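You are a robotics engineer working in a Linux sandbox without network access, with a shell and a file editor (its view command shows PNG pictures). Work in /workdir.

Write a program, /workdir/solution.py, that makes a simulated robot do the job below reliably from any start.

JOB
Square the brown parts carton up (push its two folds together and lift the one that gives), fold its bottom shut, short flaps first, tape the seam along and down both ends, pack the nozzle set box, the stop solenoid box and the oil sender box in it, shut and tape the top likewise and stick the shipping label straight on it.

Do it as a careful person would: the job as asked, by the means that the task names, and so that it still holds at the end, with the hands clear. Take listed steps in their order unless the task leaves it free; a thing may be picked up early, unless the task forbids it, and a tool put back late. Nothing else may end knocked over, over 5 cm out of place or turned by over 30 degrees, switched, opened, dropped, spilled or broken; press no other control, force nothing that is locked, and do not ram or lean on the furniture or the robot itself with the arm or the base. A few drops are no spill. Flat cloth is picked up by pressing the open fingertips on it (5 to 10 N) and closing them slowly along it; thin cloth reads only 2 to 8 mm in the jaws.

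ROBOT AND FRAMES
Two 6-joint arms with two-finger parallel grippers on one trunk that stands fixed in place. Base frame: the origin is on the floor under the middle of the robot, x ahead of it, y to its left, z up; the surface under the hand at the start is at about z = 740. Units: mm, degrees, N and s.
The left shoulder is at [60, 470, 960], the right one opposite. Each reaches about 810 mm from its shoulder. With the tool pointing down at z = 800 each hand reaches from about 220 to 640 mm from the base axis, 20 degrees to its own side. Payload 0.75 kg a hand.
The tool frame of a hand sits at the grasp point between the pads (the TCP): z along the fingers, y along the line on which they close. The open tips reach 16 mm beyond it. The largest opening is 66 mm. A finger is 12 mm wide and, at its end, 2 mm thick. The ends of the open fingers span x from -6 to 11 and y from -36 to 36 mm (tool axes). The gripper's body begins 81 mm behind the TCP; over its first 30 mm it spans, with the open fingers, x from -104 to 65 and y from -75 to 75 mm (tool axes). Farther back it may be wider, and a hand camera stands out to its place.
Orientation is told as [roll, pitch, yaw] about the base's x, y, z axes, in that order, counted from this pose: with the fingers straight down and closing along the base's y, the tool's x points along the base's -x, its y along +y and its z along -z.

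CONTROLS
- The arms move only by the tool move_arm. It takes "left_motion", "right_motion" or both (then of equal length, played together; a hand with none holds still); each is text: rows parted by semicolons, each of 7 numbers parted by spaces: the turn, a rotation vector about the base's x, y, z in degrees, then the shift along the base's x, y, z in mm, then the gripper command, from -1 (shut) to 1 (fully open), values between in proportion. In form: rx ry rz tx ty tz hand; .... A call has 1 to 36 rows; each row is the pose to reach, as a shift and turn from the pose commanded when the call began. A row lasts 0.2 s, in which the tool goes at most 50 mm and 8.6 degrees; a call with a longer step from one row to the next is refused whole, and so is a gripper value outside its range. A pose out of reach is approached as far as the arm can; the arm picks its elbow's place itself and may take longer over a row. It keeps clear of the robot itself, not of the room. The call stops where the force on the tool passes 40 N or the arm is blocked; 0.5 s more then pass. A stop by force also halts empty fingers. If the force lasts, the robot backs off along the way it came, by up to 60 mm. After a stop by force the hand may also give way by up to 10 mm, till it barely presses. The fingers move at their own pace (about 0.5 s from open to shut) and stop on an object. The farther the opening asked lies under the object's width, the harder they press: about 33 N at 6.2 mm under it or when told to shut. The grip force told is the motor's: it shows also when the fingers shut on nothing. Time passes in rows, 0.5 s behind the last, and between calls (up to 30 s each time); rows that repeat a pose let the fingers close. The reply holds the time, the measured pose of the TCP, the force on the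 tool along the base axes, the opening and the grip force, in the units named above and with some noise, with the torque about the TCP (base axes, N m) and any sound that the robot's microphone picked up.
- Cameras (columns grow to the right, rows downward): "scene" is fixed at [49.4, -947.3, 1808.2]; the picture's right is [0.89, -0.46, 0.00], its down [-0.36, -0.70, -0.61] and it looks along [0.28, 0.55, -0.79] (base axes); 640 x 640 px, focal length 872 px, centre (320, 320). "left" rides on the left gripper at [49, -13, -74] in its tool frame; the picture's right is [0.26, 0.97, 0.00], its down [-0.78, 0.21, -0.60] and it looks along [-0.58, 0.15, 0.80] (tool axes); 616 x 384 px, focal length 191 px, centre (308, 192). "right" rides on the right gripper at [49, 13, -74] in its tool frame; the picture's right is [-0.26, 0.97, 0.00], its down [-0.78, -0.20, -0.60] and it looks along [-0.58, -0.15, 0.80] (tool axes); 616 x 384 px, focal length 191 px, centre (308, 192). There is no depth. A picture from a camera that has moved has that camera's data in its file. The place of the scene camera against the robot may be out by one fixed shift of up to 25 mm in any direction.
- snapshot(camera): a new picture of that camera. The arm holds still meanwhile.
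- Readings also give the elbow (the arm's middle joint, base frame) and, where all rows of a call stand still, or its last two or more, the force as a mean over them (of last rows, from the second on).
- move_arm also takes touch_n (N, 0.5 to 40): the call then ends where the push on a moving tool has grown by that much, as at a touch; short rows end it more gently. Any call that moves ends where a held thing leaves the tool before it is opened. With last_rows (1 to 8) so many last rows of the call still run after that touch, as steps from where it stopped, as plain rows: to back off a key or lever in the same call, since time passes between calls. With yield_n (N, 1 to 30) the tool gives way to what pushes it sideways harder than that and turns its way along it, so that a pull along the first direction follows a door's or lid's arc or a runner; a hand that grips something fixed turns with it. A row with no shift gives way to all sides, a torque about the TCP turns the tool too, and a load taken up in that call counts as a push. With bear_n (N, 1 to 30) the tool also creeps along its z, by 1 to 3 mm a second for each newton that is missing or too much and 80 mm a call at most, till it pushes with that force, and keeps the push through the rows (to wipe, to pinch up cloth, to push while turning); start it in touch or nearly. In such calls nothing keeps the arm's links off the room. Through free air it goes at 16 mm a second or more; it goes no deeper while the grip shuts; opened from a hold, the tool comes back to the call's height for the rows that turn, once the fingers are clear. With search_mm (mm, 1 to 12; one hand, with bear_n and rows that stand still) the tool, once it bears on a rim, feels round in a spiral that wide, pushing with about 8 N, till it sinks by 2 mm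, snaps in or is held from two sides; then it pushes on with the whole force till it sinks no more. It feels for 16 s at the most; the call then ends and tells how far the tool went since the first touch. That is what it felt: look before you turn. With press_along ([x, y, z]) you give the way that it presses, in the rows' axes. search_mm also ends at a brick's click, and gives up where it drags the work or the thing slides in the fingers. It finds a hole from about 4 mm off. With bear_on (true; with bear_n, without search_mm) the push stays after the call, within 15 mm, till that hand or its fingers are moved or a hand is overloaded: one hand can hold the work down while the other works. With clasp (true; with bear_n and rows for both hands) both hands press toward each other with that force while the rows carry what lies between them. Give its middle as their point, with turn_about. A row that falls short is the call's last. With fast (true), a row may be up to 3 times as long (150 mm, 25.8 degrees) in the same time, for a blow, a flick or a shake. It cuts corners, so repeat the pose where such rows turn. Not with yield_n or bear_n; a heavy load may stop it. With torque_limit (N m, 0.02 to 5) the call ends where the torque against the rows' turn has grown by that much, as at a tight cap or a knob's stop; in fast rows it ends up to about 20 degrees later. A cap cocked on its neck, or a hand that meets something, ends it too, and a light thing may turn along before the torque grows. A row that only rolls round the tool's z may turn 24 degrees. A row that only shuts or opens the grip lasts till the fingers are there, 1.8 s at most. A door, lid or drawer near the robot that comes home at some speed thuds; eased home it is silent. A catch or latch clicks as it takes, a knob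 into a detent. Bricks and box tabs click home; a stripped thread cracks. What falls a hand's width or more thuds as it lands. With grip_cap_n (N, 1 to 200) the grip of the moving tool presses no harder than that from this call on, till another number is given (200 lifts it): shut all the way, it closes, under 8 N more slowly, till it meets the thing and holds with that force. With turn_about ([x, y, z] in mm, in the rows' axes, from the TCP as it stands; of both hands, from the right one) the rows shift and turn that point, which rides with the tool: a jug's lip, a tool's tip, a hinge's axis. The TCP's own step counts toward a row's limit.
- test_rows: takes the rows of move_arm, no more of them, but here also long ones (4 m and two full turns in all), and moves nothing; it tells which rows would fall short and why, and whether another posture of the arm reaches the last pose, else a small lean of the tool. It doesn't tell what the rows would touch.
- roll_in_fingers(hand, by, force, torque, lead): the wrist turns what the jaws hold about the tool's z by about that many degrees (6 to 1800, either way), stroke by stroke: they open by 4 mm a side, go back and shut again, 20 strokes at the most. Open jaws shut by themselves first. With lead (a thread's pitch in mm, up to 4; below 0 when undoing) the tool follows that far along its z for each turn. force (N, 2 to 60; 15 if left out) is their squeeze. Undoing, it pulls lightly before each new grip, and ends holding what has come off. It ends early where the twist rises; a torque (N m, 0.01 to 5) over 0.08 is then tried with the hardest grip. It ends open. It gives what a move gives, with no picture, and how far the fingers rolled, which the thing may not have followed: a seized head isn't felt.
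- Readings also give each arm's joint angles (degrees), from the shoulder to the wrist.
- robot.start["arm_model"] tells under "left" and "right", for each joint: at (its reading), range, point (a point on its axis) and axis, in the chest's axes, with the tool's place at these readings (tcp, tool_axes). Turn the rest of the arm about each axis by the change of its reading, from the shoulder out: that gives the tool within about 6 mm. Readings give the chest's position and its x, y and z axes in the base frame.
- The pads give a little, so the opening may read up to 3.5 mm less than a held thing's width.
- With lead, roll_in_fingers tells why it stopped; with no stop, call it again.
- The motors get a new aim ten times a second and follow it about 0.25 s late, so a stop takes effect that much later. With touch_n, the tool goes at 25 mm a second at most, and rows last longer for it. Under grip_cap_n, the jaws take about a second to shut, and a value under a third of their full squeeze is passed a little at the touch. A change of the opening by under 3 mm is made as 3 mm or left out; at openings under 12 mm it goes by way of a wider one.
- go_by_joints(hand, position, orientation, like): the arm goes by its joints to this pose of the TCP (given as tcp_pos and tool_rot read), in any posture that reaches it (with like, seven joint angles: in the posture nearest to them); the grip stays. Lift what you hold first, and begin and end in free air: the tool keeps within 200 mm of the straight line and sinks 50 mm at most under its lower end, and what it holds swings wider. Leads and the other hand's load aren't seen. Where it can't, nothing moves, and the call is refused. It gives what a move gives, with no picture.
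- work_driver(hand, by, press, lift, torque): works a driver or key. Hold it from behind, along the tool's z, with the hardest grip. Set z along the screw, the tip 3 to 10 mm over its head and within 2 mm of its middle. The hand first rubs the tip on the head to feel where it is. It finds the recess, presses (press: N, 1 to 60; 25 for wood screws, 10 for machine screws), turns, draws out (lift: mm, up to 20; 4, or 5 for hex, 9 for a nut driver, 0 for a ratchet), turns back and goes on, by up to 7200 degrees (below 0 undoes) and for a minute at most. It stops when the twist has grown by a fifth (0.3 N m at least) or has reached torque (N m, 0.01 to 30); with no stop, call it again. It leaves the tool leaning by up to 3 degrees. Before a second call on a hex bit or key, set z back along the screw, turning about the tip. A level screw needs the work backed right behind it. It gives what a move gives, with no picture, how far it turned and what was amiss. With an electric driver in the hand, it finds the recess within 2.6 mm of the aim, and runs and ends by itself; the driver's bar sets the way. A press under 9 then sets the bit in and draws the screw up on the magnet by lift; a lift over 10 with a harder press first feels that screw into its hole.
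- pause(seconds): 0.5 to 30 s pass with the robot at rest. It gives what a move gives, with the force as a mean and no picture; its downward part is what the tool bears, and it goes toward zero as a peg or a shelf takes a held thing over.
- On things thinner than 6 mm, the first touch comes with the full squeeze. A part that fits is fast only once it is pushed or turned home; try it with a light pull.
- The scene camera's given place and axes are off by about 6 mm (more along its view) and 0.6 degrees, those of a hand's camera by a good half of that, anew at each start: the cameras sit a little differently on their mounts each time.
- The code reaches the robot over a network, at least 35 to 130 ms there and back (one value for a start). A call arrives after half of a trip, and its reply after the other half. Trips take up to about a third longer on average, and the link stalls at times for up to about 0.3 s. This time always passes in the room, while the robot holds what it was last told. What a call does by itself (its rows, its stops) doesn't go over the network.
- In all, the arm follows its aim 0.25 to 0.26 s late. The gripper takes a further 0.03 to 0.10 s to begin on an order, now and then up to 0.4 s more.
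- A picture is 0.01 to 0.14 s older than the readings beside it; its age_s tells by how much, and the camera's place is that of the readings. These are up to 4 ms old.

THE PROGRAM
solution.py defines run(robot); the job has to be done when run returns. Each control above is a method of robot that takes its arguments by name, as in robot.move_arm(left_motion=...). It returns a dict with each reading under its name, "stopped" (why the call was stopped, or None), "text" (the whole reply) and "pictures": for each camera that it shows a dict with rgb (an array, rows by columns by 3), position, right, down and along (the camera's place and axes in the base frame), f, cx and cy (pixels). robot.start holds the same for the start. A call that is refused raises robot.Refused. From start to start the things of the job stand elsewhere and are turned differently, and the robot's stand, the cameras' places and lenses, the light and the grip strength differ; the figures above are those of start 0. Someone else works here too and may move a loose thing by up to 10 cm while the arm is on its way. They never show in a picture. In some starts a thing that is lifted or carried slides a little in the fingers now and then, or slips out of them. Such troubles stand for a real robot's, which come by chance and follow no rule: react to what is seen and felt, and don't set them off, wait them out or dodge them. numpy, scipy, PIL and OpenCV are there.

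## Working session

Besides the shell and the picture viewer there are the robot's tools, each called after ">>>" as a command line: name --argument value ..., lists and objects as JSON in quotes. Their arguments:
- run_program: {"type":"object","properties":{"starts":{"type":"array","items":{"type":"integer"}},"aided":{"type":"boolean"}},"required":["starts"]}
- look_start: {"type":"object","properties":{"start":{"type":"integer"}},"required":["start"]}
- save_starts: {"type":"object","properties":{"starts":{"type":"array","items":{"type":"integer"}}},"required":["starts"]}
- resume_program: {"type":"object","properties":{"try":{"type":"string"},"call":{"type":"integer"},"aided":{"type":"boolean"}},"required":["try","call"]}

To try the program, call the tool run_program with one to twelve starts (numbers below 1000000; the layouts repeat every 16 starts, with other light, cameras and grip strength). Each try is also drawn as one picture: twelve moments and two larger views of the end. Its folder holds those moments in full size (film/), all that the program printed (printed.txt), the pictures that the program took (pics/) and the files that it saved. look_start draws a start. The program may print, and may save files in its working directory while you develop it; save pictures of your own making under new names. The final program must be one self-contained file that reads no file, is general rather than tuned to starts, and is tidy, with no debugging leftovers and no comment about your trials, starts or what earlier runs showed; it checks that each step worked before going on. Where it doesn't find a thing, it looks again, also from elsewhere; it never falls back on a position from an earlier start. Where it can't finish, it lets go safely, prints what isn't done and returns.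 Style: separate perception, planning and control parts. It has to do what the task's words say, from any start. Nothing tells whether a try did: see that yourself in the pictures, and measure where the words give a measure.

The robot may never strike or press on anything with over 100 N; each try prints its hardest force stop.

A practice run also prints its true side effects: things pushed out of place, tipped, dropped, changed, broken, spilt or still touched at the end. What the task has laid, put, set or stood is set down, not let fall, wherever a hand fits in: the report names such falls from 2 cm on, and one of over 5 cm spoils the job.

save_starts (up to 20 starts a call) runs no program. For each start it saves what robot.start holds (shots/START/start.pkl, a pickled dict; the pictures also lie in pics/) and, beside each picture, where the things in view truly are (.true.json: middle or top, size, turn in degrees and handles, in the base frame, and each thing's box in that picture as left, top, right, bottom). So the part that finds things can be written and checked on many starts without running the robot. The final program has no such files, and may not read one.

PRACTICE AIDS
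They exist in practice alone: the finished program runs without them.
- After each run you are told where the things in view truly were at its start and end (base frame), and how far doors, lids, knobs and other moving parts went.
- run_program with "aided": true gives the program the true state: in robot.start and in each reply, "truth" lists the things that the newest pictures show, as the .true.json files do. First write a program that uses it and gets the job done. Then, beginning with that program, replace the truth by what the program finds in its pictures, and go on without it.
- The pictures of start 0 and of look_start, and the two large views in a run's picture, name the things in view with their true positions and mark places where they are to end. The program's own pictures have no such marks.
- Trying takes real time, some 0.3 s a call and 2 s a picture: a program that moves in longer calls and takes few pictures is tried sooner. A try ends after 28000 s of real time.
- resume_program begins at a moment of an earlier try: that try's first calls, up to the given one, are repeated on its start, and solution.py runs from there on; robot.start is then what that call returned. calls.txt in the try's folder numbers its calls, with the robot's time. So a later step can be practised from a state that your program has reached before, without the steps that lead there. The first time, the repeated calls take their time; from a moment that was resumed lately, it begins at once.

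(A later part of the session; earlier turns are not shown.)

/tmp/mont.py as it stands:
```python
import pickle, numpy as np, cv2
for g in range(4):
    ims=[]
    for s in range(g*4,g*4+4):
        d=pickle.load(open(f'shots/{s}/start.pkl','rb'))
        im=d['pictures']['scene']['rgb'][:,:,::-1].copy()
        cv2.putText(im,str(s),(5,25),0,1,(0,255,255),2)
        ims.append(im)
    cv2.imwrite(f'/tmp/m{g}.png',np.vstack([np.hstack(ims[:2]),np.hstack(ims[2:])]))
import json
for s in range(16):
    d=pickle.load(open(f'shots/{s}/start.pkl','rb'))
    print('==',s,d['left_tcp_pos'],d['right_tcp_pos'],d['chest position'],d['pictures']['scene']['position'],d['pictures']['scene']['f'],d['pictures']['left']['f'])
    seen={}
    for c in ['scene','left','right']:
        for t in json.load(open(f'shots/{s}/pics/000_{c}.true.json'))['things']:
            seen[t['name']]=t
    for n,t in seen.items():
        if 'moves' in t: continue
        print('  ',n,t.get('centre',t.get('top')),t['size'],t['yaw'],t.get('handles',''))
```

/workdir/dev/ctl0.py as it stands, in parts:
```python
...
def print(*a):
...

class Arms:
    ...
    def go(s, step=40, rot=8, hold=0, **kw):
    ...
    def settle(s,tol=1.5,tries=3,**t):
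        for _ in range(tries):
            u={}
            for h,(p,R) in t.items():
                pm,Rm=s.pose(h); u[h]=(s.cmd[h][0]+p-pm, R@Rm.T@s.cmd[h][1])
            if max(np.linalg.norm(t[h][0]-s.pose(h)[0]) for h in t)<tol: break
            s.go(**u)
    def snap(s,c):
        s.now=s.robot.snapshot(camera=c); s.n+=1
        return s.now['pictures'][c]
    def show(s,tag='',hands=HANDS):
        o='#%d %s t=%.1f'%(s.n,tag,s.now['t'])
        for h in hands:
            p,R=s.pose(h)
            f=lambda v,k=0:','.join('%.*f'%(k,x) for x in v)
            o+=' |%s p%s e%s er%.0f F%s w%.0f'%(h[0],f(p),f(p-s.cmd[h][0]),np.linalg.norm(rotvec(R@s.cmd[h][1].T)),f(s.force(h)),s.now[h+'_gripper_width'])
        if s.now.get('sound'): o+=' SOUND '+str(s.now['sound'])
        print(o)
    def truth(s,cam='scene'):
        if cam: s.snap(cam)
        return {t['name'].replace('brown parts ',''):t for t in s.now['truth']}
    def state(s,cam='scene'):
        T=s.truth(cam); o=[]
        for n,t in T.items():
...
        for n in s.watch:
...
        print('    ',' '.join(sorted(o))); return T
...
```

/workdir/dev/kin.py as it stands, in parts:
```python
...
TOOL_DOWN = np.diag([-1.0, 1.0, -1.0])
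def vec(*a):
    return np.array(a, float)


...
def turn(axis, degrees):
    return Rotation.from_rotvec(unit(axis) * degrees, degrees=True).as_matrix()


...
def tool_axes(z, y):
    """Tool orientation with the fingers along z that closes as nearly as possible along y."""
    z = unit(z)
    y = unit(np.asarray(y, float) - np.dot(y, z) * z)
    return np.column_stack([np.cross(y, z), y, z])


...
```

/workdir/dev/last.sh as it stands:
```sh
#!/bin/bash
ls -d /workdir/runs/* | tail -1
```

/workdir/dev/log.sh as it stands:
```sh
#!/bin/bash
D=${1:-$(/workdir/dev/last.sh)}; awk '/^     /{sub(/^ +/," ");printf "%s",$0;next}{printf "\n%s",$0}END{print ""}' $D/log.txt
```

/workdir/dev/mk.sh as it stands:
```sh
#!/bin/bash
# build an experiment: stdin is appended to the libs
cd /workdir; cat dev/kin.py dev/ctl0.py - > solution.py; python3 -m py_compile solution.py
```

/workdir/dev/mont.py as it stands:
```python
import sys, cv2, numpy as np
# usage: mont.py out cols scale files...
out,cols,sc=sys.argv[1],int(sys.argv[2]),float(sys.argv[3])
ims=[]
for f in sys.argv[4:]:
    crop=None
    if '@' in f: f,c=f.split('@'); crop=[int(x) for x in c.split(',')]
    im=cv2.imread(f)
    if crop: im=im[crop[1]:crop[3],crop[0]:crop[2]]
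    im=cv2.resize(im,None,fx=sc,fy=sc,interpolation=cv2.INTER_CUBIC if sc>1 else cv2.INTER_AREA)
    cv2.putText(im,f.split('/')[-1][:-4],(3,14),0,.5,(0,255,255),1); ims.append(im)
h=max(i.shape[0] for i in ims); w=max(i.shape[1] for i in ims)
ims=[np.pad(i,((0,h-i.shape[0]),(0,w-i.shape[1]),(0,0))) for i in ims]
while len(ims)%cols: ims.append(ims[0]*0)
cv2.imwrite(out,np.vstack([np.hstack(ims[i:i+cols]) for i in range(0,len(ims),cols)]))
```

```bash
cd /workdir; dev/mk.sh <<'E'
def run(robot):
    a=Arms(robot); a.watch=['carton','blue tape gun']
    g=a.truth(None)['blue tape gun']; G=turn(Z,g['yaw']); o=vec(*g['centre'])
    p=o+G@vec(-52,-17.5,-5); D=G@TOOL_DOWN
    a.go(right=(p+[0,0,80],D,1),left=([380,-40,860],tool_axes([0.1,-1,-0.1],[1,0,0]),1)); a.settle(right=(p+[0,0,80],D)); a.show()
    a.go(right=(a.cmd['right'][0]-[0,0,80],None),step=10); a.settle(right=(p,D),tol=3); a.show(); a.snap('right')
    a.go(right=(None,None,-1),hold=5); a.show(); a.state('right')
    a.go(right=(p+[0,0,60],D),step=10,hold=3); a.show(); a.state(); print(a.now['right_moment'])
    up=np.column_stack([Z,X,Y])
    a.go(right=[([400,-600,1000],D),([515,-340,1020],up)],step=30,rot=6,hold=3); a.show(); print(a.now['right_moment']); T=a.state(); print(T.get('blue tape gun')); a.snap('left'); a.snap('right')
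E
```

```text
(no output)
```

>>> run_program --starts '[0]' --aided true

```text
start 0: the program crashed; ended at 12 s after 8 calls; force stops 0; side effects: pk gun is still touched; picture: runs/012_start0/film.png
truly, at the start (base frame, mm): brown parts carton middle [366.0, -256.0, 742.0], turned -79.0 degrees; nozzle set box middle [282.0, 13.0, 756.0], turned -82.0 degrees; brown parts carton inside top [322.0, -265.0, 813.0], turned -79.0 degrees; stop solenoid box middle [376.0, 9.0, 762.0], turned -95.0 degrees; oil sender box middle [370.0, 155.0, 760.0], turned -25.0 degrees; shipping label middle [541.0, 13.0, 815.0], turned -116.0 degrees; brown parts carton back wall middle [392.0, -394.0, 751.0], turned to 178.0 degrees (shut 90.0, open 0.0); brown parts carton back top flap middle [477.0, -378.0, 751.0], turned to 0.0 degrees (shut 90.0, open 0.0); brown parts carton right top flap middle [478.0, -408.0, 744.0], turned to -0.0 degrees (shut 90.0, open 0.0); brown parts carton right wall middle [397.0, -424.0, 744.0], turned to 2.0 degrees (shut 90.0, open 0.0); brown parts carton back bottom flap middle [307.0, -410.0, 751.0], turned to 0.0 degrees (shut 90.0, open 0.0); brown parts carton right bottom flap middle [316.0, -439.0, 744.0], turned to -0.0 degrees (shut 90.0, open 0.0); brown parts carton front top flap middle [451.0, -240.0, 742.0], turned to 0.0 degrees (shut 90.0, open 0.0); blue tape gun middle [451.0, -584.0, 769.0], turned -2.0 degrees; brown parts carton left top flap middle [441.0, -211.0, 748.0], turned to 0.0 degrees (shut 90.0, open 0.0); brown parts carton left wall middle [360.0, -227.0, 748.0], turned to 2.0 degrees (shut 90.0, open 0.0)
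truly, at the end (base frame, mm): brown parts carton middle [366.0, -256.0, 742.0], turned -79.0 degrees; nozzle set box middle [282.0, 13.0, 756.0], turned -82.0 degrees; stop solenoid box middle [376.0, 9.0, 762.0], turned -95.0 degrees; oil sender box middle [370.0, 155.0, 760.0], turned -25.0 degrees; shipping label middle [541.0, 13.0, 815.0], turned -116.0 degrees; blue tape gun middle [444.0, -582.0, 804.0], turned -3.0 degrees; brown parts carton right wall middle [397.0, -424.0, 744.0], turned to 2.0 degrees (shut 90.0, open 0.0); brown parts carton right bottom flap middle [316.0, -439.0, 744.0], turned to -0.0 degrees (shut 90.0, open 0.0); brown parts carton back wall middle [392.0, -394.0, 751.0], turned to 178.0 degrees (shut 90.0, open 0.0); brown parts carton left wall middle [360.0, -227.0, 748.0], turned to 2.0 degrees (shut 90.0, open 0.0); brown parts carton back bottom flap middle [307.0, -410.0, 751.0], turned to 0.0 degrees (shut 90.0, open 0.0); brown parts carton left top flap middle [441.0, -211.0, 748.0], turned to 0.0 degrees (shut 90.0, open 0.0); label feeder middle [571.0, -1.0, 777.0], turned -116.0 degrees; brown parts carton left bottom flap middle [279.0, -242.0, 748.0], turned to 0.0 degrees (shut 90.0, open 0.0); brown parts carton back top flap middle [477.0, -378.0, 751.0], turned to 0.0 degrees (shut 90.0, open 0.0); brown parts carton front top flap middle [451.0, -240.0, 742.0], turned to 0.0 degrees (shut 90.0, open 0.0)
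truly, parts that move: brown parts carton back wall turns from 90 (shut) to 0 (open) degrees: 178 at the start, 178 to 178 on the way, 178 at the end; brown parts carton back top flap turns from 90 (shut) to 0 (open) degrees: 0 at the start, 0 to 0 on the way, 0 at the end; brown parts carton right top flap turns from 90 (shut) to 0 (open) degrees: -0 at the start, -0 to -0 on the way, -0 at the end; brown parts carton right wall turns from 90 (shut) to 0 (open) degrees: 2 at the start, 2 to 2 on the way, 2 at the end; brown parts carton back bottom flap turns from 90 (shut) to 0 (open) degrees: 0 at the start, 0 to 0 on the way, 0 at the end; brown parts carton right bottom flap turns from 90 (shut) to 0 (open) degrees: -0 at the start, -0 to -0 on the way, -0 at the end; brown parts carton front top flap turns from 90 (shut) to 0 (open) degrees: 0 at the start, 0 to 0 on the way, 0 at the end; brown parts carton left top flap turns from 90 (shut) to 0 (open) degrees: 0 at the start, 0 to 0 on the way, 0 at the end
Traceback (most recent call last):
  File "solution.py", line 184, in run
    a.go(right=(p+[0,0,60],D),step=10,hold=3); a.show(); a.state(); print(a.now['right_moment'])
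                                                                          ~~~~~^^^^^^^^^^^^^^^^
KeyError: 'right_moment'
```

```bash
cd /workdir; dev/log.sh | sed 's/ t=[0-9.]*//; s/ [a-z]w=[0-9.]*//g'; D=$(dev/last.sh); python3 dev/mont.py /tmp/a.png 3 0.7 $(ls $D/pics/*.png | tail -6); wc -l $D/calls.txt
```

```text
#2  |l p376,-37,865 e-4,3,5 er2 F-4,3,3 w66 |r p399,-600,844 e2,2,7 er1 F2,0,3 w66
#3  |l p377,-37,865 e-3,3,5 er2 F-2,2,3 w66 |r p399,-601,764 e2,1,7 er1 F1,-1,2 w66
#5  |l p377,-37,866 e-3,3,6 er2 F-2,2,2 w66 |r p398,-601,763 e1,1,6 er1 F1,-1,5 w22 CARTON(366,-256,742)y-79t0 GUN(451,-586,769)y-1t0
#7  |l p377,-37,866 e-3,3,6 er2 F-2,2,3 w66 |r p389,-596,812 e-10,4,-12 er2 F-0,0,-7 w22 CARTON(366,-256,742)y-79t0 GUN(444,-582,804)y-3t14
8 /workdir/runs/012_start0/calls.txt
```

View /tmp/a.png

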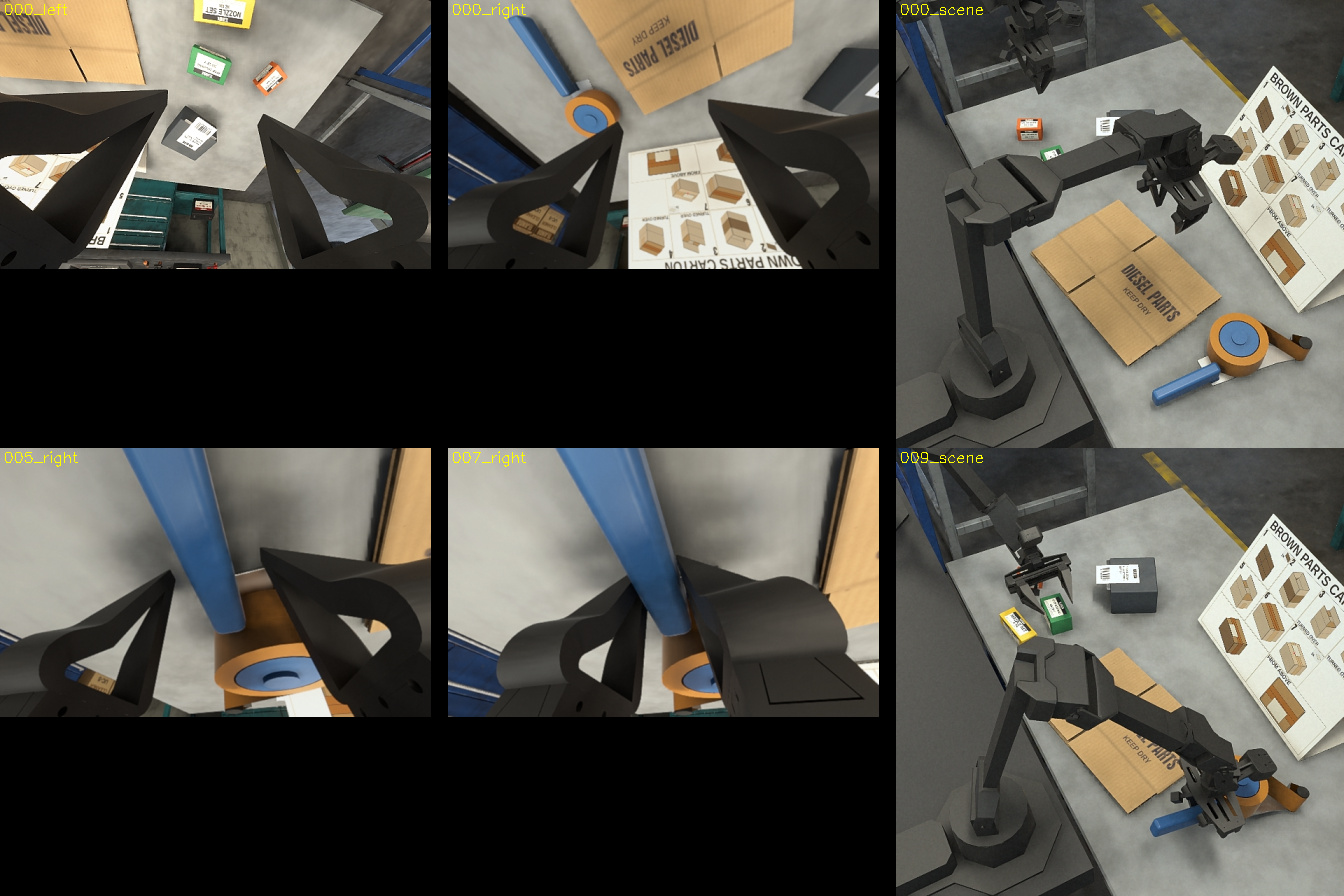

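```bash
cd /workdir; dev/mk.sh <<'E'
def run(robot):
    a=Arms(robot); a.watch=['blue tape gun']
    g=a.truth(None)['blue tape gun']
    for gx,gz,pitch in [(-42,-11,0),(-36,-11,-15),(-42,0,0),(-40,-11,-28)]:
        print('==',gx,gz,pitch)
        G=turn(Z,g['yaw']); o=vec(*g['centre'])
        p=o+G@vec(gx,-17.5,gz); D=G@turn(Y,pitch)@TOOL_DOWN
        a.go(right=(p-D[:,2]*80,D,.5)); a.go(right=(p+[0,0,10],D),step=10); a.settle(right=(p,D),tol=2,tries=2)
        a.go(right=(None,None,-1),hold=5); a.show(hands=['right']); c=a.cmd['right']
        a.go(right=(p+[0,0,90],D),step=10,hold=3); a.show(hands=['right']); print(a.now['right_moment'],a.now['right_mean force'],a.now['right_finger_force']); a.state('right')
        robot.pause(seconds=5); a.state('right')
        a.go(right=(p+[0,0,-3],D),step=10,hold=2); a.go(right=(None,None,.5),hold=3); a.go(right=(p-D[:,2]*100,D)); g=a.state('right')['blue tape gun']
E
```

```text
(no output)
```

>>> run_program --starts '[0]' --aided true

```text
start 0: the program ran to its end; ended at 89 s after 50 calls; force stops 0; side effects: none; picture: runs/013_start0/film.png
truly, at the start (base frame, mm): brown parts carton middle [366.0, -256.0, 742.0], turned -79.0 degrees; nozzle set box middle [282.0, 13.0, 756.0], turned -82.0 degrees; brown parts carton inside top [322.0, -265.0, 813.0], turned -79.0 degrees; stop solenoid box middle [376.0, 9.0, 762.0], turned -95.0 degrees; oil sender box middle [370.0, 155.0, 760.0], turned -25.0 degrees; shipping label middle [541.0, 13.0, 815.0], turned -116.0 degrees; brown parts carton back wall middle [392.0, -394.0, 751.0], turned to 178.0 degrees (shut 90.0, open 0.0); brown parts carton back top flap middle [477.0, -378.0, 751.0], turned to 0.0 degrees (shut 90.0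, open 0.0); brown parts carton right top flap middle [478.0, -408.0, 744.0], turned to -0.0 degrees (shut 90.0, open 0.0); brown parts carton right wall middle [397.0, -424.0, 744.0], turned to 2.0 degrees (shut 90.0, open 0.0); brown parts carton back bottom flap middle [307.0, -410.0, 751.0], turned to 0.0 degrees (shut 90.0, open 0.0); brown parts carton right bottom flap middle [316.0, -439.0, 744.0], turned to -0.0 degrees (shut 90.0, open 0.0); brown parts carton front top flap middle [451.0, -240.0, 742.0], turned to 0.0 degrees (shut 90.0, open 0.0); blue tape gun middle [451.0, -584.0, 769.0], turned -2.0 degrees; brown parts carton left top flap middle [441.0, -211.0, 748.0], turned to 0.0 degrees (shut 90.0, open 0.0); brown parts carton left wall middle [360.0, -227.0, 748.0], turned to 2.0 degrees (shut 90.0, open 0.0)
truly, at the end (base frame, mm): brown parts carton middle [366.0, -256.0, 742.0], turned -79.0 degrees; nozzle set box middle [282.0, 13.0, 756.0], turned -82.0 degrees; brown parts carton inside top [322.0, -265.0, 813.0], turned -79.0 degrees; stop solenoid box middle [376.0, 9.0, 762.0], turned -95.0 degrees; oil sender box middle [370.0, 155.0, 760.0], turned -25.0 degrees; shipping label middle [541.0, 13.0, 815.0], turned -116.0 degrees; blue tape gun middle [457.0, -594.0, 769.0], turned -5.0 degrees; brown parts carton right wall middle [397.0, -424.0, 744.0], turned to 2.0 degrees (shut 90.0, open 0.0); brown parts carton back bottom flap middle [307.0, -410.0, 751.0], turned to 0.0 degrees (shut 90.0, open 0.0); brown parts carton back wall middle [392.0, -394.0, 751.0], turned to 178.0 degrees (shut 90.0, open 0.0); brown parts carton right top flap middle [478.0, -408.0, 744.0], turned to -0.0 degrees (shut 90.0, open 0.0); brown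 parts carton back top flap middle [477.0, -378.0, 751.0], turned to 0.0 degrees (shut 90.0, open 0.0); label feeder middle [571.0, -1.0, 777.0], turned -116.0 degrees; brown parts carton left wall middle [360.0, -227.0, 748.0], turned to 2.0 degrees (shut 90.0, open 0.0); brown parts carton left top flap middle [441.0, -211.0, 748.0], turned to 0.0 degrees (shut 90.0, open 0.0); brown parts carton left bottom flap middle [279.0, -242.0, 748.0], turned to 0.0 degrees (shut 90.0, open 0.0)
truly, parts that move: brown parts carton back wall turns from 90 (shut) to 0 (open) degrees: 178 at the start, 178 to 178 on the way, 178 at the end; brown parts carton back top flap turns from 90 (shut) to 0 (open) degrees: 0 at the start, 0 to 0 on the way, 0 at the end; brown parts carton right top flap turns from 90 (shut) to 0 (open) degrees: -0 at the start, -0 to -0 on the way, -0 at the end; brown parts carton right wall turns from 90 (shut) to 0 (open) degrees: 2 at the start, 2 to 2 on the way, 2 at the end; brown parts carton back bottom flap turns from 90 (shut) to 0 (open) degrees: 0 at the start, 0 to 0 on the way, 0 at the end; brown parts carton right bottom flap turns from 90 (shut) to 0 (open) degrees: -0 at the start, -0 to -0 on the way, -0 at the end; brown parts carton front top flap turns from 90 (shut) to 0 (open) degrees: 0 at the start, 0 to 0 on the way, 0 at the end; brown parts carton left top flap turns from 90 (shut) to 0 (open) degrees: 0 at the start, 0 to 0 on the way, 0 at the end
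```

```bash
cd /workdir; dev/log.sh | sed 's/ t=[0-9.]*//; s/ [a-z]w=[0-9.]*//g'
```

```text
== -42 -11 0
#4  |r p408,-600,760 e1,1,8 er1 F0,2,9 w22
#5  |r p400,-596,835 e-9,4,-13 er3 F2,0,-7 w22
[-0.07, 0.29, -0.05] [-0.01, -0.31, -7.88] 33.3 GUN(447,-581,829)y-2t18 GUN(448,-581,831)y-2t18 GUN(454,-587,769)y-4t0
== -36 -11 -15
#16  |r p422,-603,761 e-0,2,9 er1 F-7,3,14 w22
#17  |r p408,-597,834 e-9,5,-14 er3 F-0,1,-7 w22
[-0.21, 0.13, 0.04] [-0.8, 0.74, -8.32] 33.5 GUN(448,-584,841)y-4t2 GUN(449,-585,844)y-4t2 GUN(456,-589,769)y-4t0
== -42 0 0
#27  |r p412,-603,767 e-0,-0,5 er1 F-2,-0,4 w22
#28  |r p404,-599,845 e-9,5,-14 er2 F-1,0,-9 w22
[-0.17, 0.14, 0.06] [-0.42, 0.3, -7.83] 33.2 GUN(449,-586,845)y-5t3 GUN(450,-587,847)y-5t3 GUN(455,-591,769)y-5t0
== -40 -11 -28
#39  |r p418,-605,760 e1,2,8 er1 F-7,3,12 w22
#40  |r p405,-599,836 e-8,6,-12 er2 F1,1,-7 w22
[-0.14, 0.25, -0.01] [0.6, 0.37, -7.88] 32.5 GUN(451,-588,842)y-5t4 GUN(452,-589,844)y-5t4 GUN(457,-594,769)y-5t0
```

```bash
cd /workdir; cat > dev/gun0.py <<'E'
GP=vec(-40,-17.5,0); GR=turn(Y,-10)@TOOL_DOWN   # tool in gun frame
ROLLER=vec(141.5,-52,0)
def gun_tool(roller,G):
    return roller+G@(GP-ROLLER), G@GR
def gun_axes(travel,lean):
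    """upright gun; lean>0 = theta (towards the blade)"""
    G=np.column_stack([-Z,-travel,np.cross(-Z,-travel)])
    return G@turn(Z,-lean)
def pick_gun(a):
    g=a.truth(None)['blue tape gun']; G=turn(Z,g['yaw']); o=vec(*g['centre'])
    p=o+G@GP; D=G@GR
    a.go(right=(p-D[:,2]*80,D,.5)); a.go(right=(p+[0,0,5],D),step=10); a.settle(right=(p,D),tol=2,tries=2)
    a.go(right=(None,None,-1),hold=5)
    a.go(right=(p+[0,0,150],D),step=15)
E
cat dev/gun0.py - <<'E' | dev/mk.sh
def run(robot):
    a=Arms(robot); a.watch=['blue tape gun','carton']
    pick_gun(a)
    G=gun_axes(-X,0)
    a.go(right=[([400,-600,1000],None),gun_tool(vec(480,-340,820),G)],step=30,rot=6,hold=3); 
    a.go(left=([400,-190,850],tool_axes([0.1,-1,-0.3],[-1,0,0]),1))
    a.show(); print(a.now['right_moment']); T=a.state(); print(T.get('blue tape gun')); a.snap('left'); a.snap('right')
    a.go(right=gun_tool(vec(480,-340,760),G),step=5,hold=3); a.show(); a.state(); a.snap('left')
    a.go(right=gun_tool(vec(440,-340,760),G),step=5,hold=3); a.show(); a.state(); a.snap('left')
    a.go(right=gun_tool(vec(380,-340,760),G),step=5,hold=3); a.show(); a.state(); a.snap('left'); print(a.now['truth'])
E
```

```text
(no output)
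```

>>> run_program --starts '[0]' --aided true

```text
start 0: the program ran to its end; ended at 30 s after 19 calls; force stops 0; side effects: pk gun is still touched; picture: runs/014_start0/film.png
truly, at the start (base frame, mm): brown parts carton middle [366.0, -256.0, 742.0], turned -79.0 degrees; nozzle set box middle [282.0, 13.0, 756.0], turned -82.0 degrees; brown parts carton inside top [322.0, -265.0, 813.0], turned -79.0 degrees; stop solenoid box middle [376.0, 9.0, 762.0], turned -95.0 degrees; oil sender box middle [370.0, 155.0, 760.0], turned -25.0 degrees; shipping label middle [541.0, 13.0, 815.0], turned -116.0 degrees; brown parts carton back wall middle [392.0, -394.0, 751.0], turned to 178.0 degrees (shut 90.0, open 0.0); brown parts carton back top flap middle [477.0, -378.0, 751.0], turned to 0.0 degrees (shut 90.0, open 0.0); brown parts carton right top flap middle [478.0, -408.0, 744.0], turned to -0.0 degrees (shut 90.0, open 0.0); brown parts carton right wall middle [397.0, -424.0, 744.0], turned to 2.0 degrees (shut 90.0, open 0.0); brown parts carton back bottom flap middle [307.0, -410.0, 751.0], turned to 0.0 degrees (shut 90.0, open 0.0); brown parts carton right bottom flap middle [316.0, -439.0, 744.0], turned to -0.0 degrees (shut 90.0, open 0.0); brown parts carton front top flap middle [451.0, -240.0, 742.0], turned to 0.0 degrees (shut 90.0, open 0.0); blue tape gun middle [451.0, -584.0, 769.0], turned -2.0 degrees; brown parts carton left top flap middle [441.0, -211.0, 748.0], turned to 0.0 degrees (shut 90.0, open 0.0); brown parts carton left wall middle [360.0, -227.0, 748.0], turned to 2.0 degrees (shut 90.0, open 0.0)
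truly, at the end (base frame, mm): brown parts carton middle [366.0, -256.0, 742.0], turned -79.0 degrees; nozzle set box middle [282.0, 13.0, 756.0], turned -82.0 degrees; brown parts carton inside top [322.0, -265.0, 813.0], turned -79.0 degrees; stop solenoid box middle [376.0, 9.0, 762.0], turned -95.0 degrees; oil sender box middle [370.0, 155.0, 760.0], turned -25.0 degrees; shipping label middle [541.0, 13.0, 815.0], turned -116.0 degrees; blue tape gun middle [436.0, -337.0, 904.0], turned 108.0 degrees; brown parts carton left wall middle [360.0, -227.0, 748.0], turned to 2.0 degrees (shut 90.0, open 0.0); brown parts carton left top flap middle [441.0, -211.0, 748.0], turned to 0.0 degrees (shut 90.0, open 0.0); brown parts carton front top flap middle [451.0, -240.0, 742.0], turned to 0.1 degrees (shut 90.0, open 0.0); brown parts carton left bottom flap middle [279.0, -242.0, 748.0], turned to 0.0 degrees (shut 90.0, open 0.0); brown parts carton front bottom flap middle [281.0, -272.0, 742.0], turned to 0.0 degrees (shut 90.0, open 0.0); brown parts carton back wall middle [392.0, -394.0, 750.0], turned to 178.0 degrees (shut 90.0, open 0.0); brown parts carton back top flap middle [477.0, -378.0, 750.0], turned to 0.4 degrees (shut 90.0, open 0.0); brown parts carton right wall middle [397.0, -424.0, 744.0], turned to 2.0 degrees (shut 90.0, open 0.0); brown parts carton right top flap middle [478.0, -408.0, 744.0], turned to 0.0 degrees (shut 90.0, open 0.0)
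truly, parts that move: brown parts carton back wall turns from 90 (shut) to 0 (open) degrees: 178 at the start, 178 to 178 on the way, 178 at the end; brown parts carton back top flap turns from 90 (shut) to 0 (open) degrees: 0 at the start, 0 to 0.6 on the way, 0.4 at the end; brown parts carton right top flap turns from 90 (shut) to 0 (open) degrees: -0 at the start, -0.1 to -0 on the way, 0 at the end; brown parts carton right wall turns from 90 (shut) to 0 (open) degrees: 2 at the start, 2 to 2 on the way, 2 at the end; brown parts carton back bottom flap turns from 90 (shut) to 0 (open) degrees: 0 at the start, 0 to 0 on the way, 0 at the end; brown parts carton right bottom flap turns from 90 (shut) to 0 (open) degrees: -0 at the start, -0 to -0 on the way, -0 at the end; brown parts carton front top flap turns from 90 (shut) to 0 (open) degrees: 0 at the start, 0 to 0.1 on the way, 0.1 at the end; brown parts carton left top flap turns from 90 (shut) to 0 (open) degrees: 0 at the start, 0 to 0 on the way, 0 at the end
```

```bash
cd /workdir; dev/log.sh | sed 's/ t=[0-9.]*//; s/ [a-z]w=[0-9.]*//g' | cut -c1-300; tail -1 $(dev/last.sh)/log.txt | grep -o "'name': '[^']*'" | grep -v carton; D=$(dev/last.sh); python3 dev/mont.py /tmp/a.png 3 0.75 $(ls $D/pics/*.png | tail -9 | sed 's/scene.png/scene.png@24,200,640,584/'); wc -l $D/calls.txt
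```

```text
#7  |l p398,-184,851 e-2,6,1 er2 F-3,6,4 w66 |r p514,-342,997 e-0,-2,-4 er2 F1,-1,-3 w22
[-0.04, 0.11, 0.15] CARTON(366,-256,742)y-79t0 GUN(532,-341,956)y104t96
{'name': 'blue tape gun', 'centre': [532.0, -341.0, 956.0], 'size': [307.0, 125.0, 58.0], 'yaw': 104.0, 'tilt': 96, 'foot_top_z': [799.0, 1113.0], 'handles': [[517.0, -351.0, 1049.0]]}
#11  |l p398,-185,851 e-2,5,1 er2 F-3,5,3 w66 |r p515,-341,946 e1,-1,4 er2 F2,-1,4 w22 CARTON(366,-256,742)y-79t0 GUN(534,-340,905)y102t97
#14  |l p398,-186,851 e-2,4,1 er2 F-2,5,2 w66 |r p478,-338,945 e3,2,4 er2 F7,-0,7 w22 CARTON(366,-256,742)y-79t0 GUN(495,-336,904)y106t98
#17  |l p398,-186,851 e-2,4,1 er2 F-1,4,2 w66 |r p418,-339,945 e3,1,4 er2 F7,0,4 w22 CARTON(366,-256,742)y-79t0 GUN(436,-337,904)y108t98
[{'name': 'brown parts carton', 'centre': [366.0, -256.0, 742.0], 'size': [200.0, 101.0, 4.0], 'yaw': -79.0, 'tilt': 0, 'foot_top_z': [740.0, 743.0]}, {'name': 'nozzle set box', 'centre': [282.0, 13.0, 756.0], 'size': [105.0, 40.0, 32.0], 'yaw': -82.0, 'tilt': 0, 'foot_top_z': [740.0, 772.0]}, {'nam
'name': 'nozzle set box'
'name': 'stop solenoid box'
'name': 'oil sender box'
'name': 'shipping label'
'name': 'blue tape gun'
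19 /workdir/runs/014_start0/calls.txt
```

View /tmp/a.png

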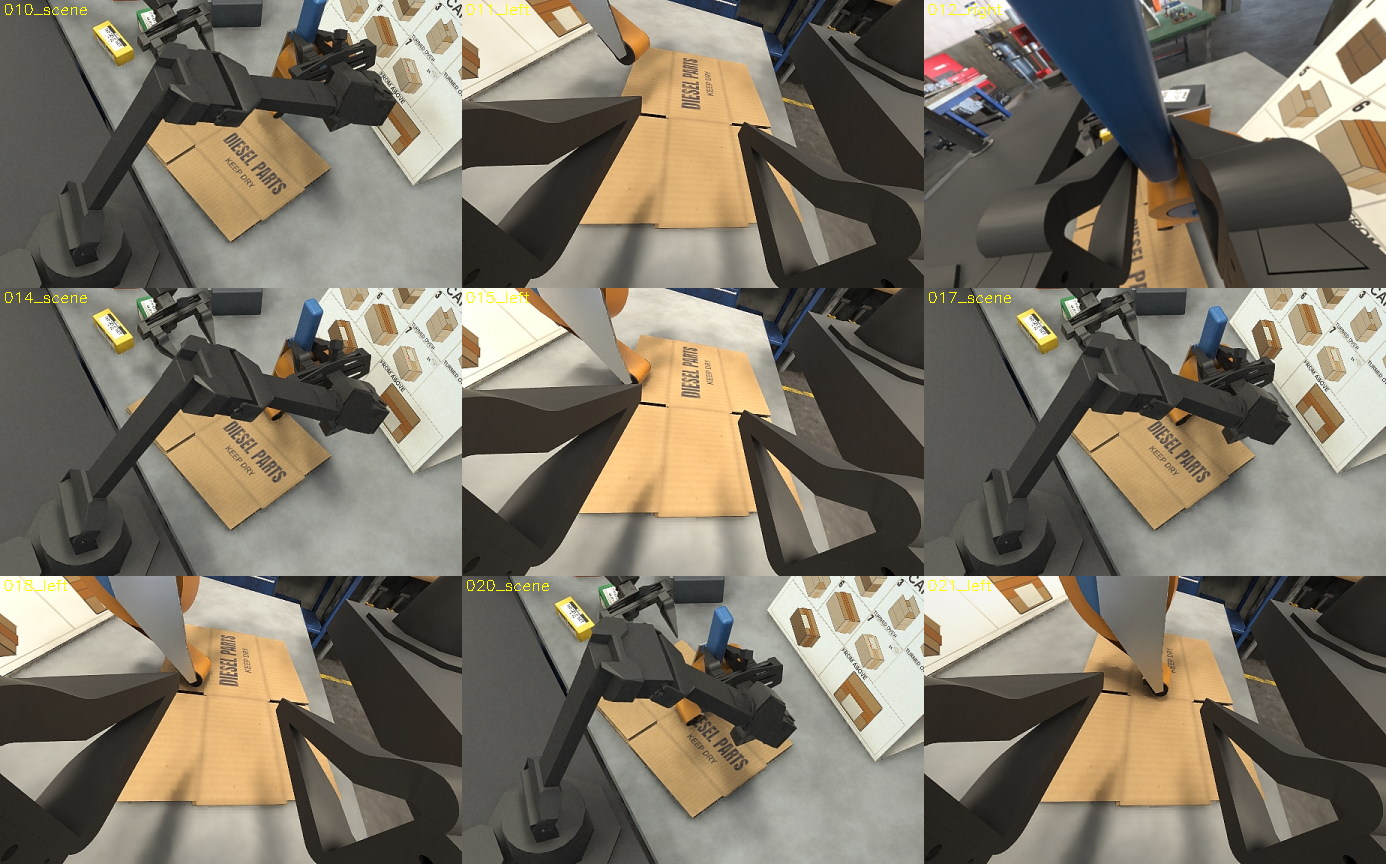

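```bash
cd /workdir; ls; ls dev runs; cat dev/kin.py; cat dev/ctl0.py; cat dev/gun0.py; cat dev/mk.sh dev/last.sh dev/log.sh
```

```text
__pycache__
dev
pics
runs
shots
solution.py
start0
dev:
ctl0.py
gun0.py
kin.py
last.sh
lib0.py
log.sh
mk.sh
mont.py
rect.py

runs:
002_start0
003_start0
004_start6
005_start3
006_start2
007_start2
008_start2
009_start2
010_start2
011_start2
012_start0
013_start0
014_start0
import math
import numpy as np
import cv2
from scipy.spatial.transform import Rotation

HANDS = ("left", "right")
X, Y, Z = np.eye(3)
TOOL_DOWN = np.diag([-1.0, 1.0, -1.0])


def vec(*a):
    return np.array(a, float)


def unit(v):
    return np.asarray(v, float) / np.linalg.norm(v)


def turn(axis, degrees):
    return Rotation.from_rotvec(unit(axis) * degrees, degrees=True).as_matrix()


def rotvec(R):
    return Rotation.from_matrix(R).as_rotvec(degrees=True)


def from_rotvec(w):
    return Rotation.from_rotvec(w, degrees=True).as_matrix()


def from_rpy(rpy):
    return Rotation.from_euler("xyz", rpy, degrees=True).as_matrix() @ TOOL_DOWN


def to_rpy(R):
    return Rotation.from_matrix(R @ TOOL_DOWN).as_euler("xyz", degrees=True)


def wrap(a, period=360.0):
    return (a + period / 2) % period - period / 2


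def tool_axes(z, y):
    """Tool orientation with the fingers along z that closes as nearly as possible along y."""
    z = unit(z)
    y = unit(np.asarray(y, float) - np.dot(y, z) * z)
    return np.column_stack([np.cross(y, z), y, z])


UPPER, FORE, HAND, BEND = 305.9, 300.0, 199.8, 11.31
SHOULDER = {"left": vec(60, 470, 960), "right": vec(60, -470, 960)}
LIMITS = np.array([[-175, 175], [-104, 70], [2, 178], [-175, 175], [-105, 126], [-175, 175]], float)


def ik(hand, p, R, flip=False):
    """Six joint angles for a TCP pose and the slack left in the arm's stretch (mm)."""
    w = p - HAND * R[:, 2] - SHOULDER[hand]
    d = np.linalg.norm(w)
    slack = UPPER + FORE - d
    dd = min(d, UPPER + FORE - 1e-6)
    az = math.atan2(w[1], w[0])
    c = lambda a, b, o: math.acos(max(-1, min(1, (a * a + b * b - o * o) / (2 * a * b))))
    q2 = math.pi / 2 - math.atan2(w[2], math.hypot(w[0], w[1])) - c(UPPER, dd, FORE) - math.radians(BEND)
    q3 = math.pi - c(UPPER, FORE, dd) + math.radians(BEND)
    ca, sa, cb, sb = math.cos(az), math.sin(az), math.cos(q2 + q3), math.sin(q2 + q3)
    M = np.array([[ca * cb, -sa, ca * sb], [sa * cb, ca, sa * sb], [-sb, 0, cb]]).T @ R
    s = -1 if flip else 1
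    q5 = s * math.acos(max(-1, min(1, M[2, 2])))
    q4 = math.atan2(s * M[1, 2], s * M[0, 2])
    q6 = math.atan2(s * M[2, 1], -s * M[2, 0])
    m = -1 if hand == "left" else 1
    return np.degrees([m * az, q2, q3, m * q4, q5, m * q6]), slack


def fk(hand, q):
    m = -1 if hand == "left" else 1
    R = turn(Z, m * q[0]) @ turn(Y, q[1])
    elbow = SHOULDER[hand] + R @ turn(Y, BEND) @ Z * UPPER
    R = R @ turn(Y, q[2])
    wrist = elbow + R @ Z * FORE
    R = R @ turn(Z, m * q[3]) @ turn(Y, q[4]) @ turn(Z, m * q[5])
    return wrist + R @ Z * HAND, R, elbow, wrist


def nearest_ik(hand, p, R, q):
    """The wrist posture for a pose that lies nearest to the joint angles q, unwrapped."""
    best = None
    for flip in (False, True):
        c, slack = ik(hand, p, R, flip)
        c = q + wrap(c - q)
        if best is None or np.abs(c - q).sum() < np.abs(best - q).sum():
            best = c
    return best, slack

_LOG=open('log.txt','w')
def print(*a):
    _LOG.write(' '.join(str(x) for x in a)+'\n'); _LOG.flush()

class Arms:
    def __init__(s, robot):
        s.robot = robot; s.now = robot.start
        s.cmd = {h: s.pose(h) for h in HANDS}
        s.grip = {h: min(1,s.now[h + "_gripper_width"] / 33 - 1) for h in HANDS}
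        s.n=0; s.watch=['carton']
    def pose(s, h):
        return vec(*s.now[h + "_tcp_pos"]), from_rpy(s.now[h + "_tool_rot"])
    def force(s,h): return vec(*s.now[h+'_ft_force'])
    def play(s, paths, **kw):
        """paths: hand -> list of (p,R,g)"""
        n = max(len(v) for v in paths.values())
        paths = {h: v + [v[-1]] * (n - len(v)) for h, v in paths.items()}
        for a in range(0, n, 36):
            m = {}
            for h, v in paths.items():
                p0, R0 = s.cmd[h]
                m[h + "_motion"] = ";".join(" ".join("%.3f" % x for x in (*rotvec(R @ R0.T), *(p - p0), g)) for p, R, g in v[a:a + 36])
            s.now = s.robot.move_arm(**m, **kw); s.n+=1
            short = [l for l in s.now["text"].split('\n') if "out of reach" in l]
            bad = s.now["stopped"] or short
            for h, v in paths.items():
                p, R, g = v[a:a + 36][-1]
                s.cmd[h] = s.pose(h) if bad else (p, R); s.grip[h] = g
            if bad:
                print('  STOP', str(s.now['stopped'])[:75], short); return False
        return True
    def go(s, step=40, rot=8, hold=0, **kw):
        t = {h: kw.pop(h) for h in HANDS if h in kw}
        t = {h: (v if isinstance(v,list) else [v]) for h,v in t.items()}
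        paths = {h: [] for h in t}
        cur = {h: (*s.cmd[h], s.grip[h]) for h in t}
        for i in range(max(len(v) for v in t.values())):
            nxt={}; n=1
            for h in t:
                v = t[h][min(i,len(t[h])-1)]
                v = tuple(v)+(None,)*(3-len(v))
                p,R,g = [c if x is None else x for x,c in zip(v,cur[h])]
                p=np.array(p,float); nxt[h]=(p,R,g)
                n = max(n, math.ceil(np.linalg.norm(p - cur[h][0]) / step), math.ceil(np.linalg.norm(rotvec(R @ cur[h][1].T)) / rot))
            for h in t:
                (p0,R0,_),(p,R,g)=cur[h],nxt[h]; w=rotvec(R@R0.T)
                paths[h]+=[(p0+(p-p0)*k/n, from_rotvec(w*k/n)@R0, g) for k in range(1,n+1)]
            cur=nxt
        for h in t:
            paths[h]+=[paths[h][-1]]*hold
            q,sl=ik(h,*paths[h][-1][:2])
            if sl<2 or (q<LIMITS[:,0]).any() or (q>LIMITS[:,1]).any(): print('  IKWARN',h,q.round(),round(sl))
        return s.play(paths, **kw)
    def settle(s,tol=1.5,tries=3,**t):
        for _ in range(tries):
            u={}
            for h,(p,R) in t.items():
                pm,Rm=s.pose(h); u[h]=(s.cmd[h][0]+p-pm, R@Rm.T@s.cmd[h][1])
            if max(np.linalg.norm(t[h][0]-s.pose(h)[0]) for h in t)<tol: break
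            s.go(**u)
    def snap(s,c):
        s.now=s.robot.snapshot(camera=c); s.n+=1
        return s.now['pictures'][c]
    def show(s,tag='',hands=HANDS):
        o='#%d %s t=%.1f'%(s.n,tag,s.now['t'])
        for h in hands:
            p,R=s.pose(h)
            f=lambda v,k=0:','.join('%.*f'%(k,x) for x in v)
            o+=' |%s p%s e%s er%.0f F%s w%.0f'%(h[0],f(p),f(p-s.cmd[h][0]),np.linalg.norm(rotvec(R@s.cmd[h][1].T)),f(s.force(h)),s.now[h+'_gripper_width'])
        if s.now.get('sound'): o+=' SOUND '+str(s.now['sound'])
        print(o)
    def truth(s,cam='scene'):
        if cam: s.snap(cam)
        return {t['name'].replace('brown parts ',''):t for t in s.now['truth']}
    def state(s,cam='scene'):
        T=s.truth(cam); o=[]
        for n,t in T.items():
            if 'now' in t and (abs(t['now'])>1 or 'wall' in n): o.append('%s=%g'%(''.join(w[0] for w in n.split()[1:]),t['now']))
        for n in s.watch:
            if n in T: o.append('%s(%d,%d,%d)y%dt%d'%(n.split()[-1].upper(),*T[n]['centre'],T[n]['yaw'],T[n]['tilt']))
        print('    ',' '.join(sorted(o))); return T
np.set_printoptions(precision=1,suppress=True)
GP=vec(-40,-17.5,0); GR=turn(Y,-10)@TOOL_DOWN   # tool in gun frame
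ROLLER=vec(141.5,-52,0)
def gun_tool(roller,G):
    return roller+G@(GP-ROLLER), G@GR
def gun_axes(travel,lean):
    """upright gun; lean>0 = theta (towards the blade)"""
    G=np.column_stack([-Z,-travel,np.cross(-Z,-travel)])
    return G@turn(Z,-lean)
def pick_gun(a):
    g=a.truth(None)['blue tape gun']; G=turn(Z,g['yaw']); o=vec(*g['centre'])
    p=o+G@GP; D=G@GR
    a.go(right=(p-D[:,2]*80,D,.5)); a.go(right=(p+[0,0,5],D),step=10); a.settle(right=(p,D),tol=2,tries=2)
    a.go(right=(None,None,-1),hold=5)
    a.go(right=(p+[0,0,150],D),step=15)
#!/bin/bash
# build an experiment: stdin is appended to the libs
cd /workdir; cat dev/kin.py dev/ctl0.py - > solution.py; python3 -m py_compile solution.py
#!/bin/bash
ls -d /workdir/runs/* | tail -1
#!/bin/bash
D=${1:-$(/workdir/dev/last.sh)}; awk '/^     /{sub(/^ +/," ");printf "%s",$0;next}{printf "\n%s",$0}END{print ""}' $D/log.txt
```

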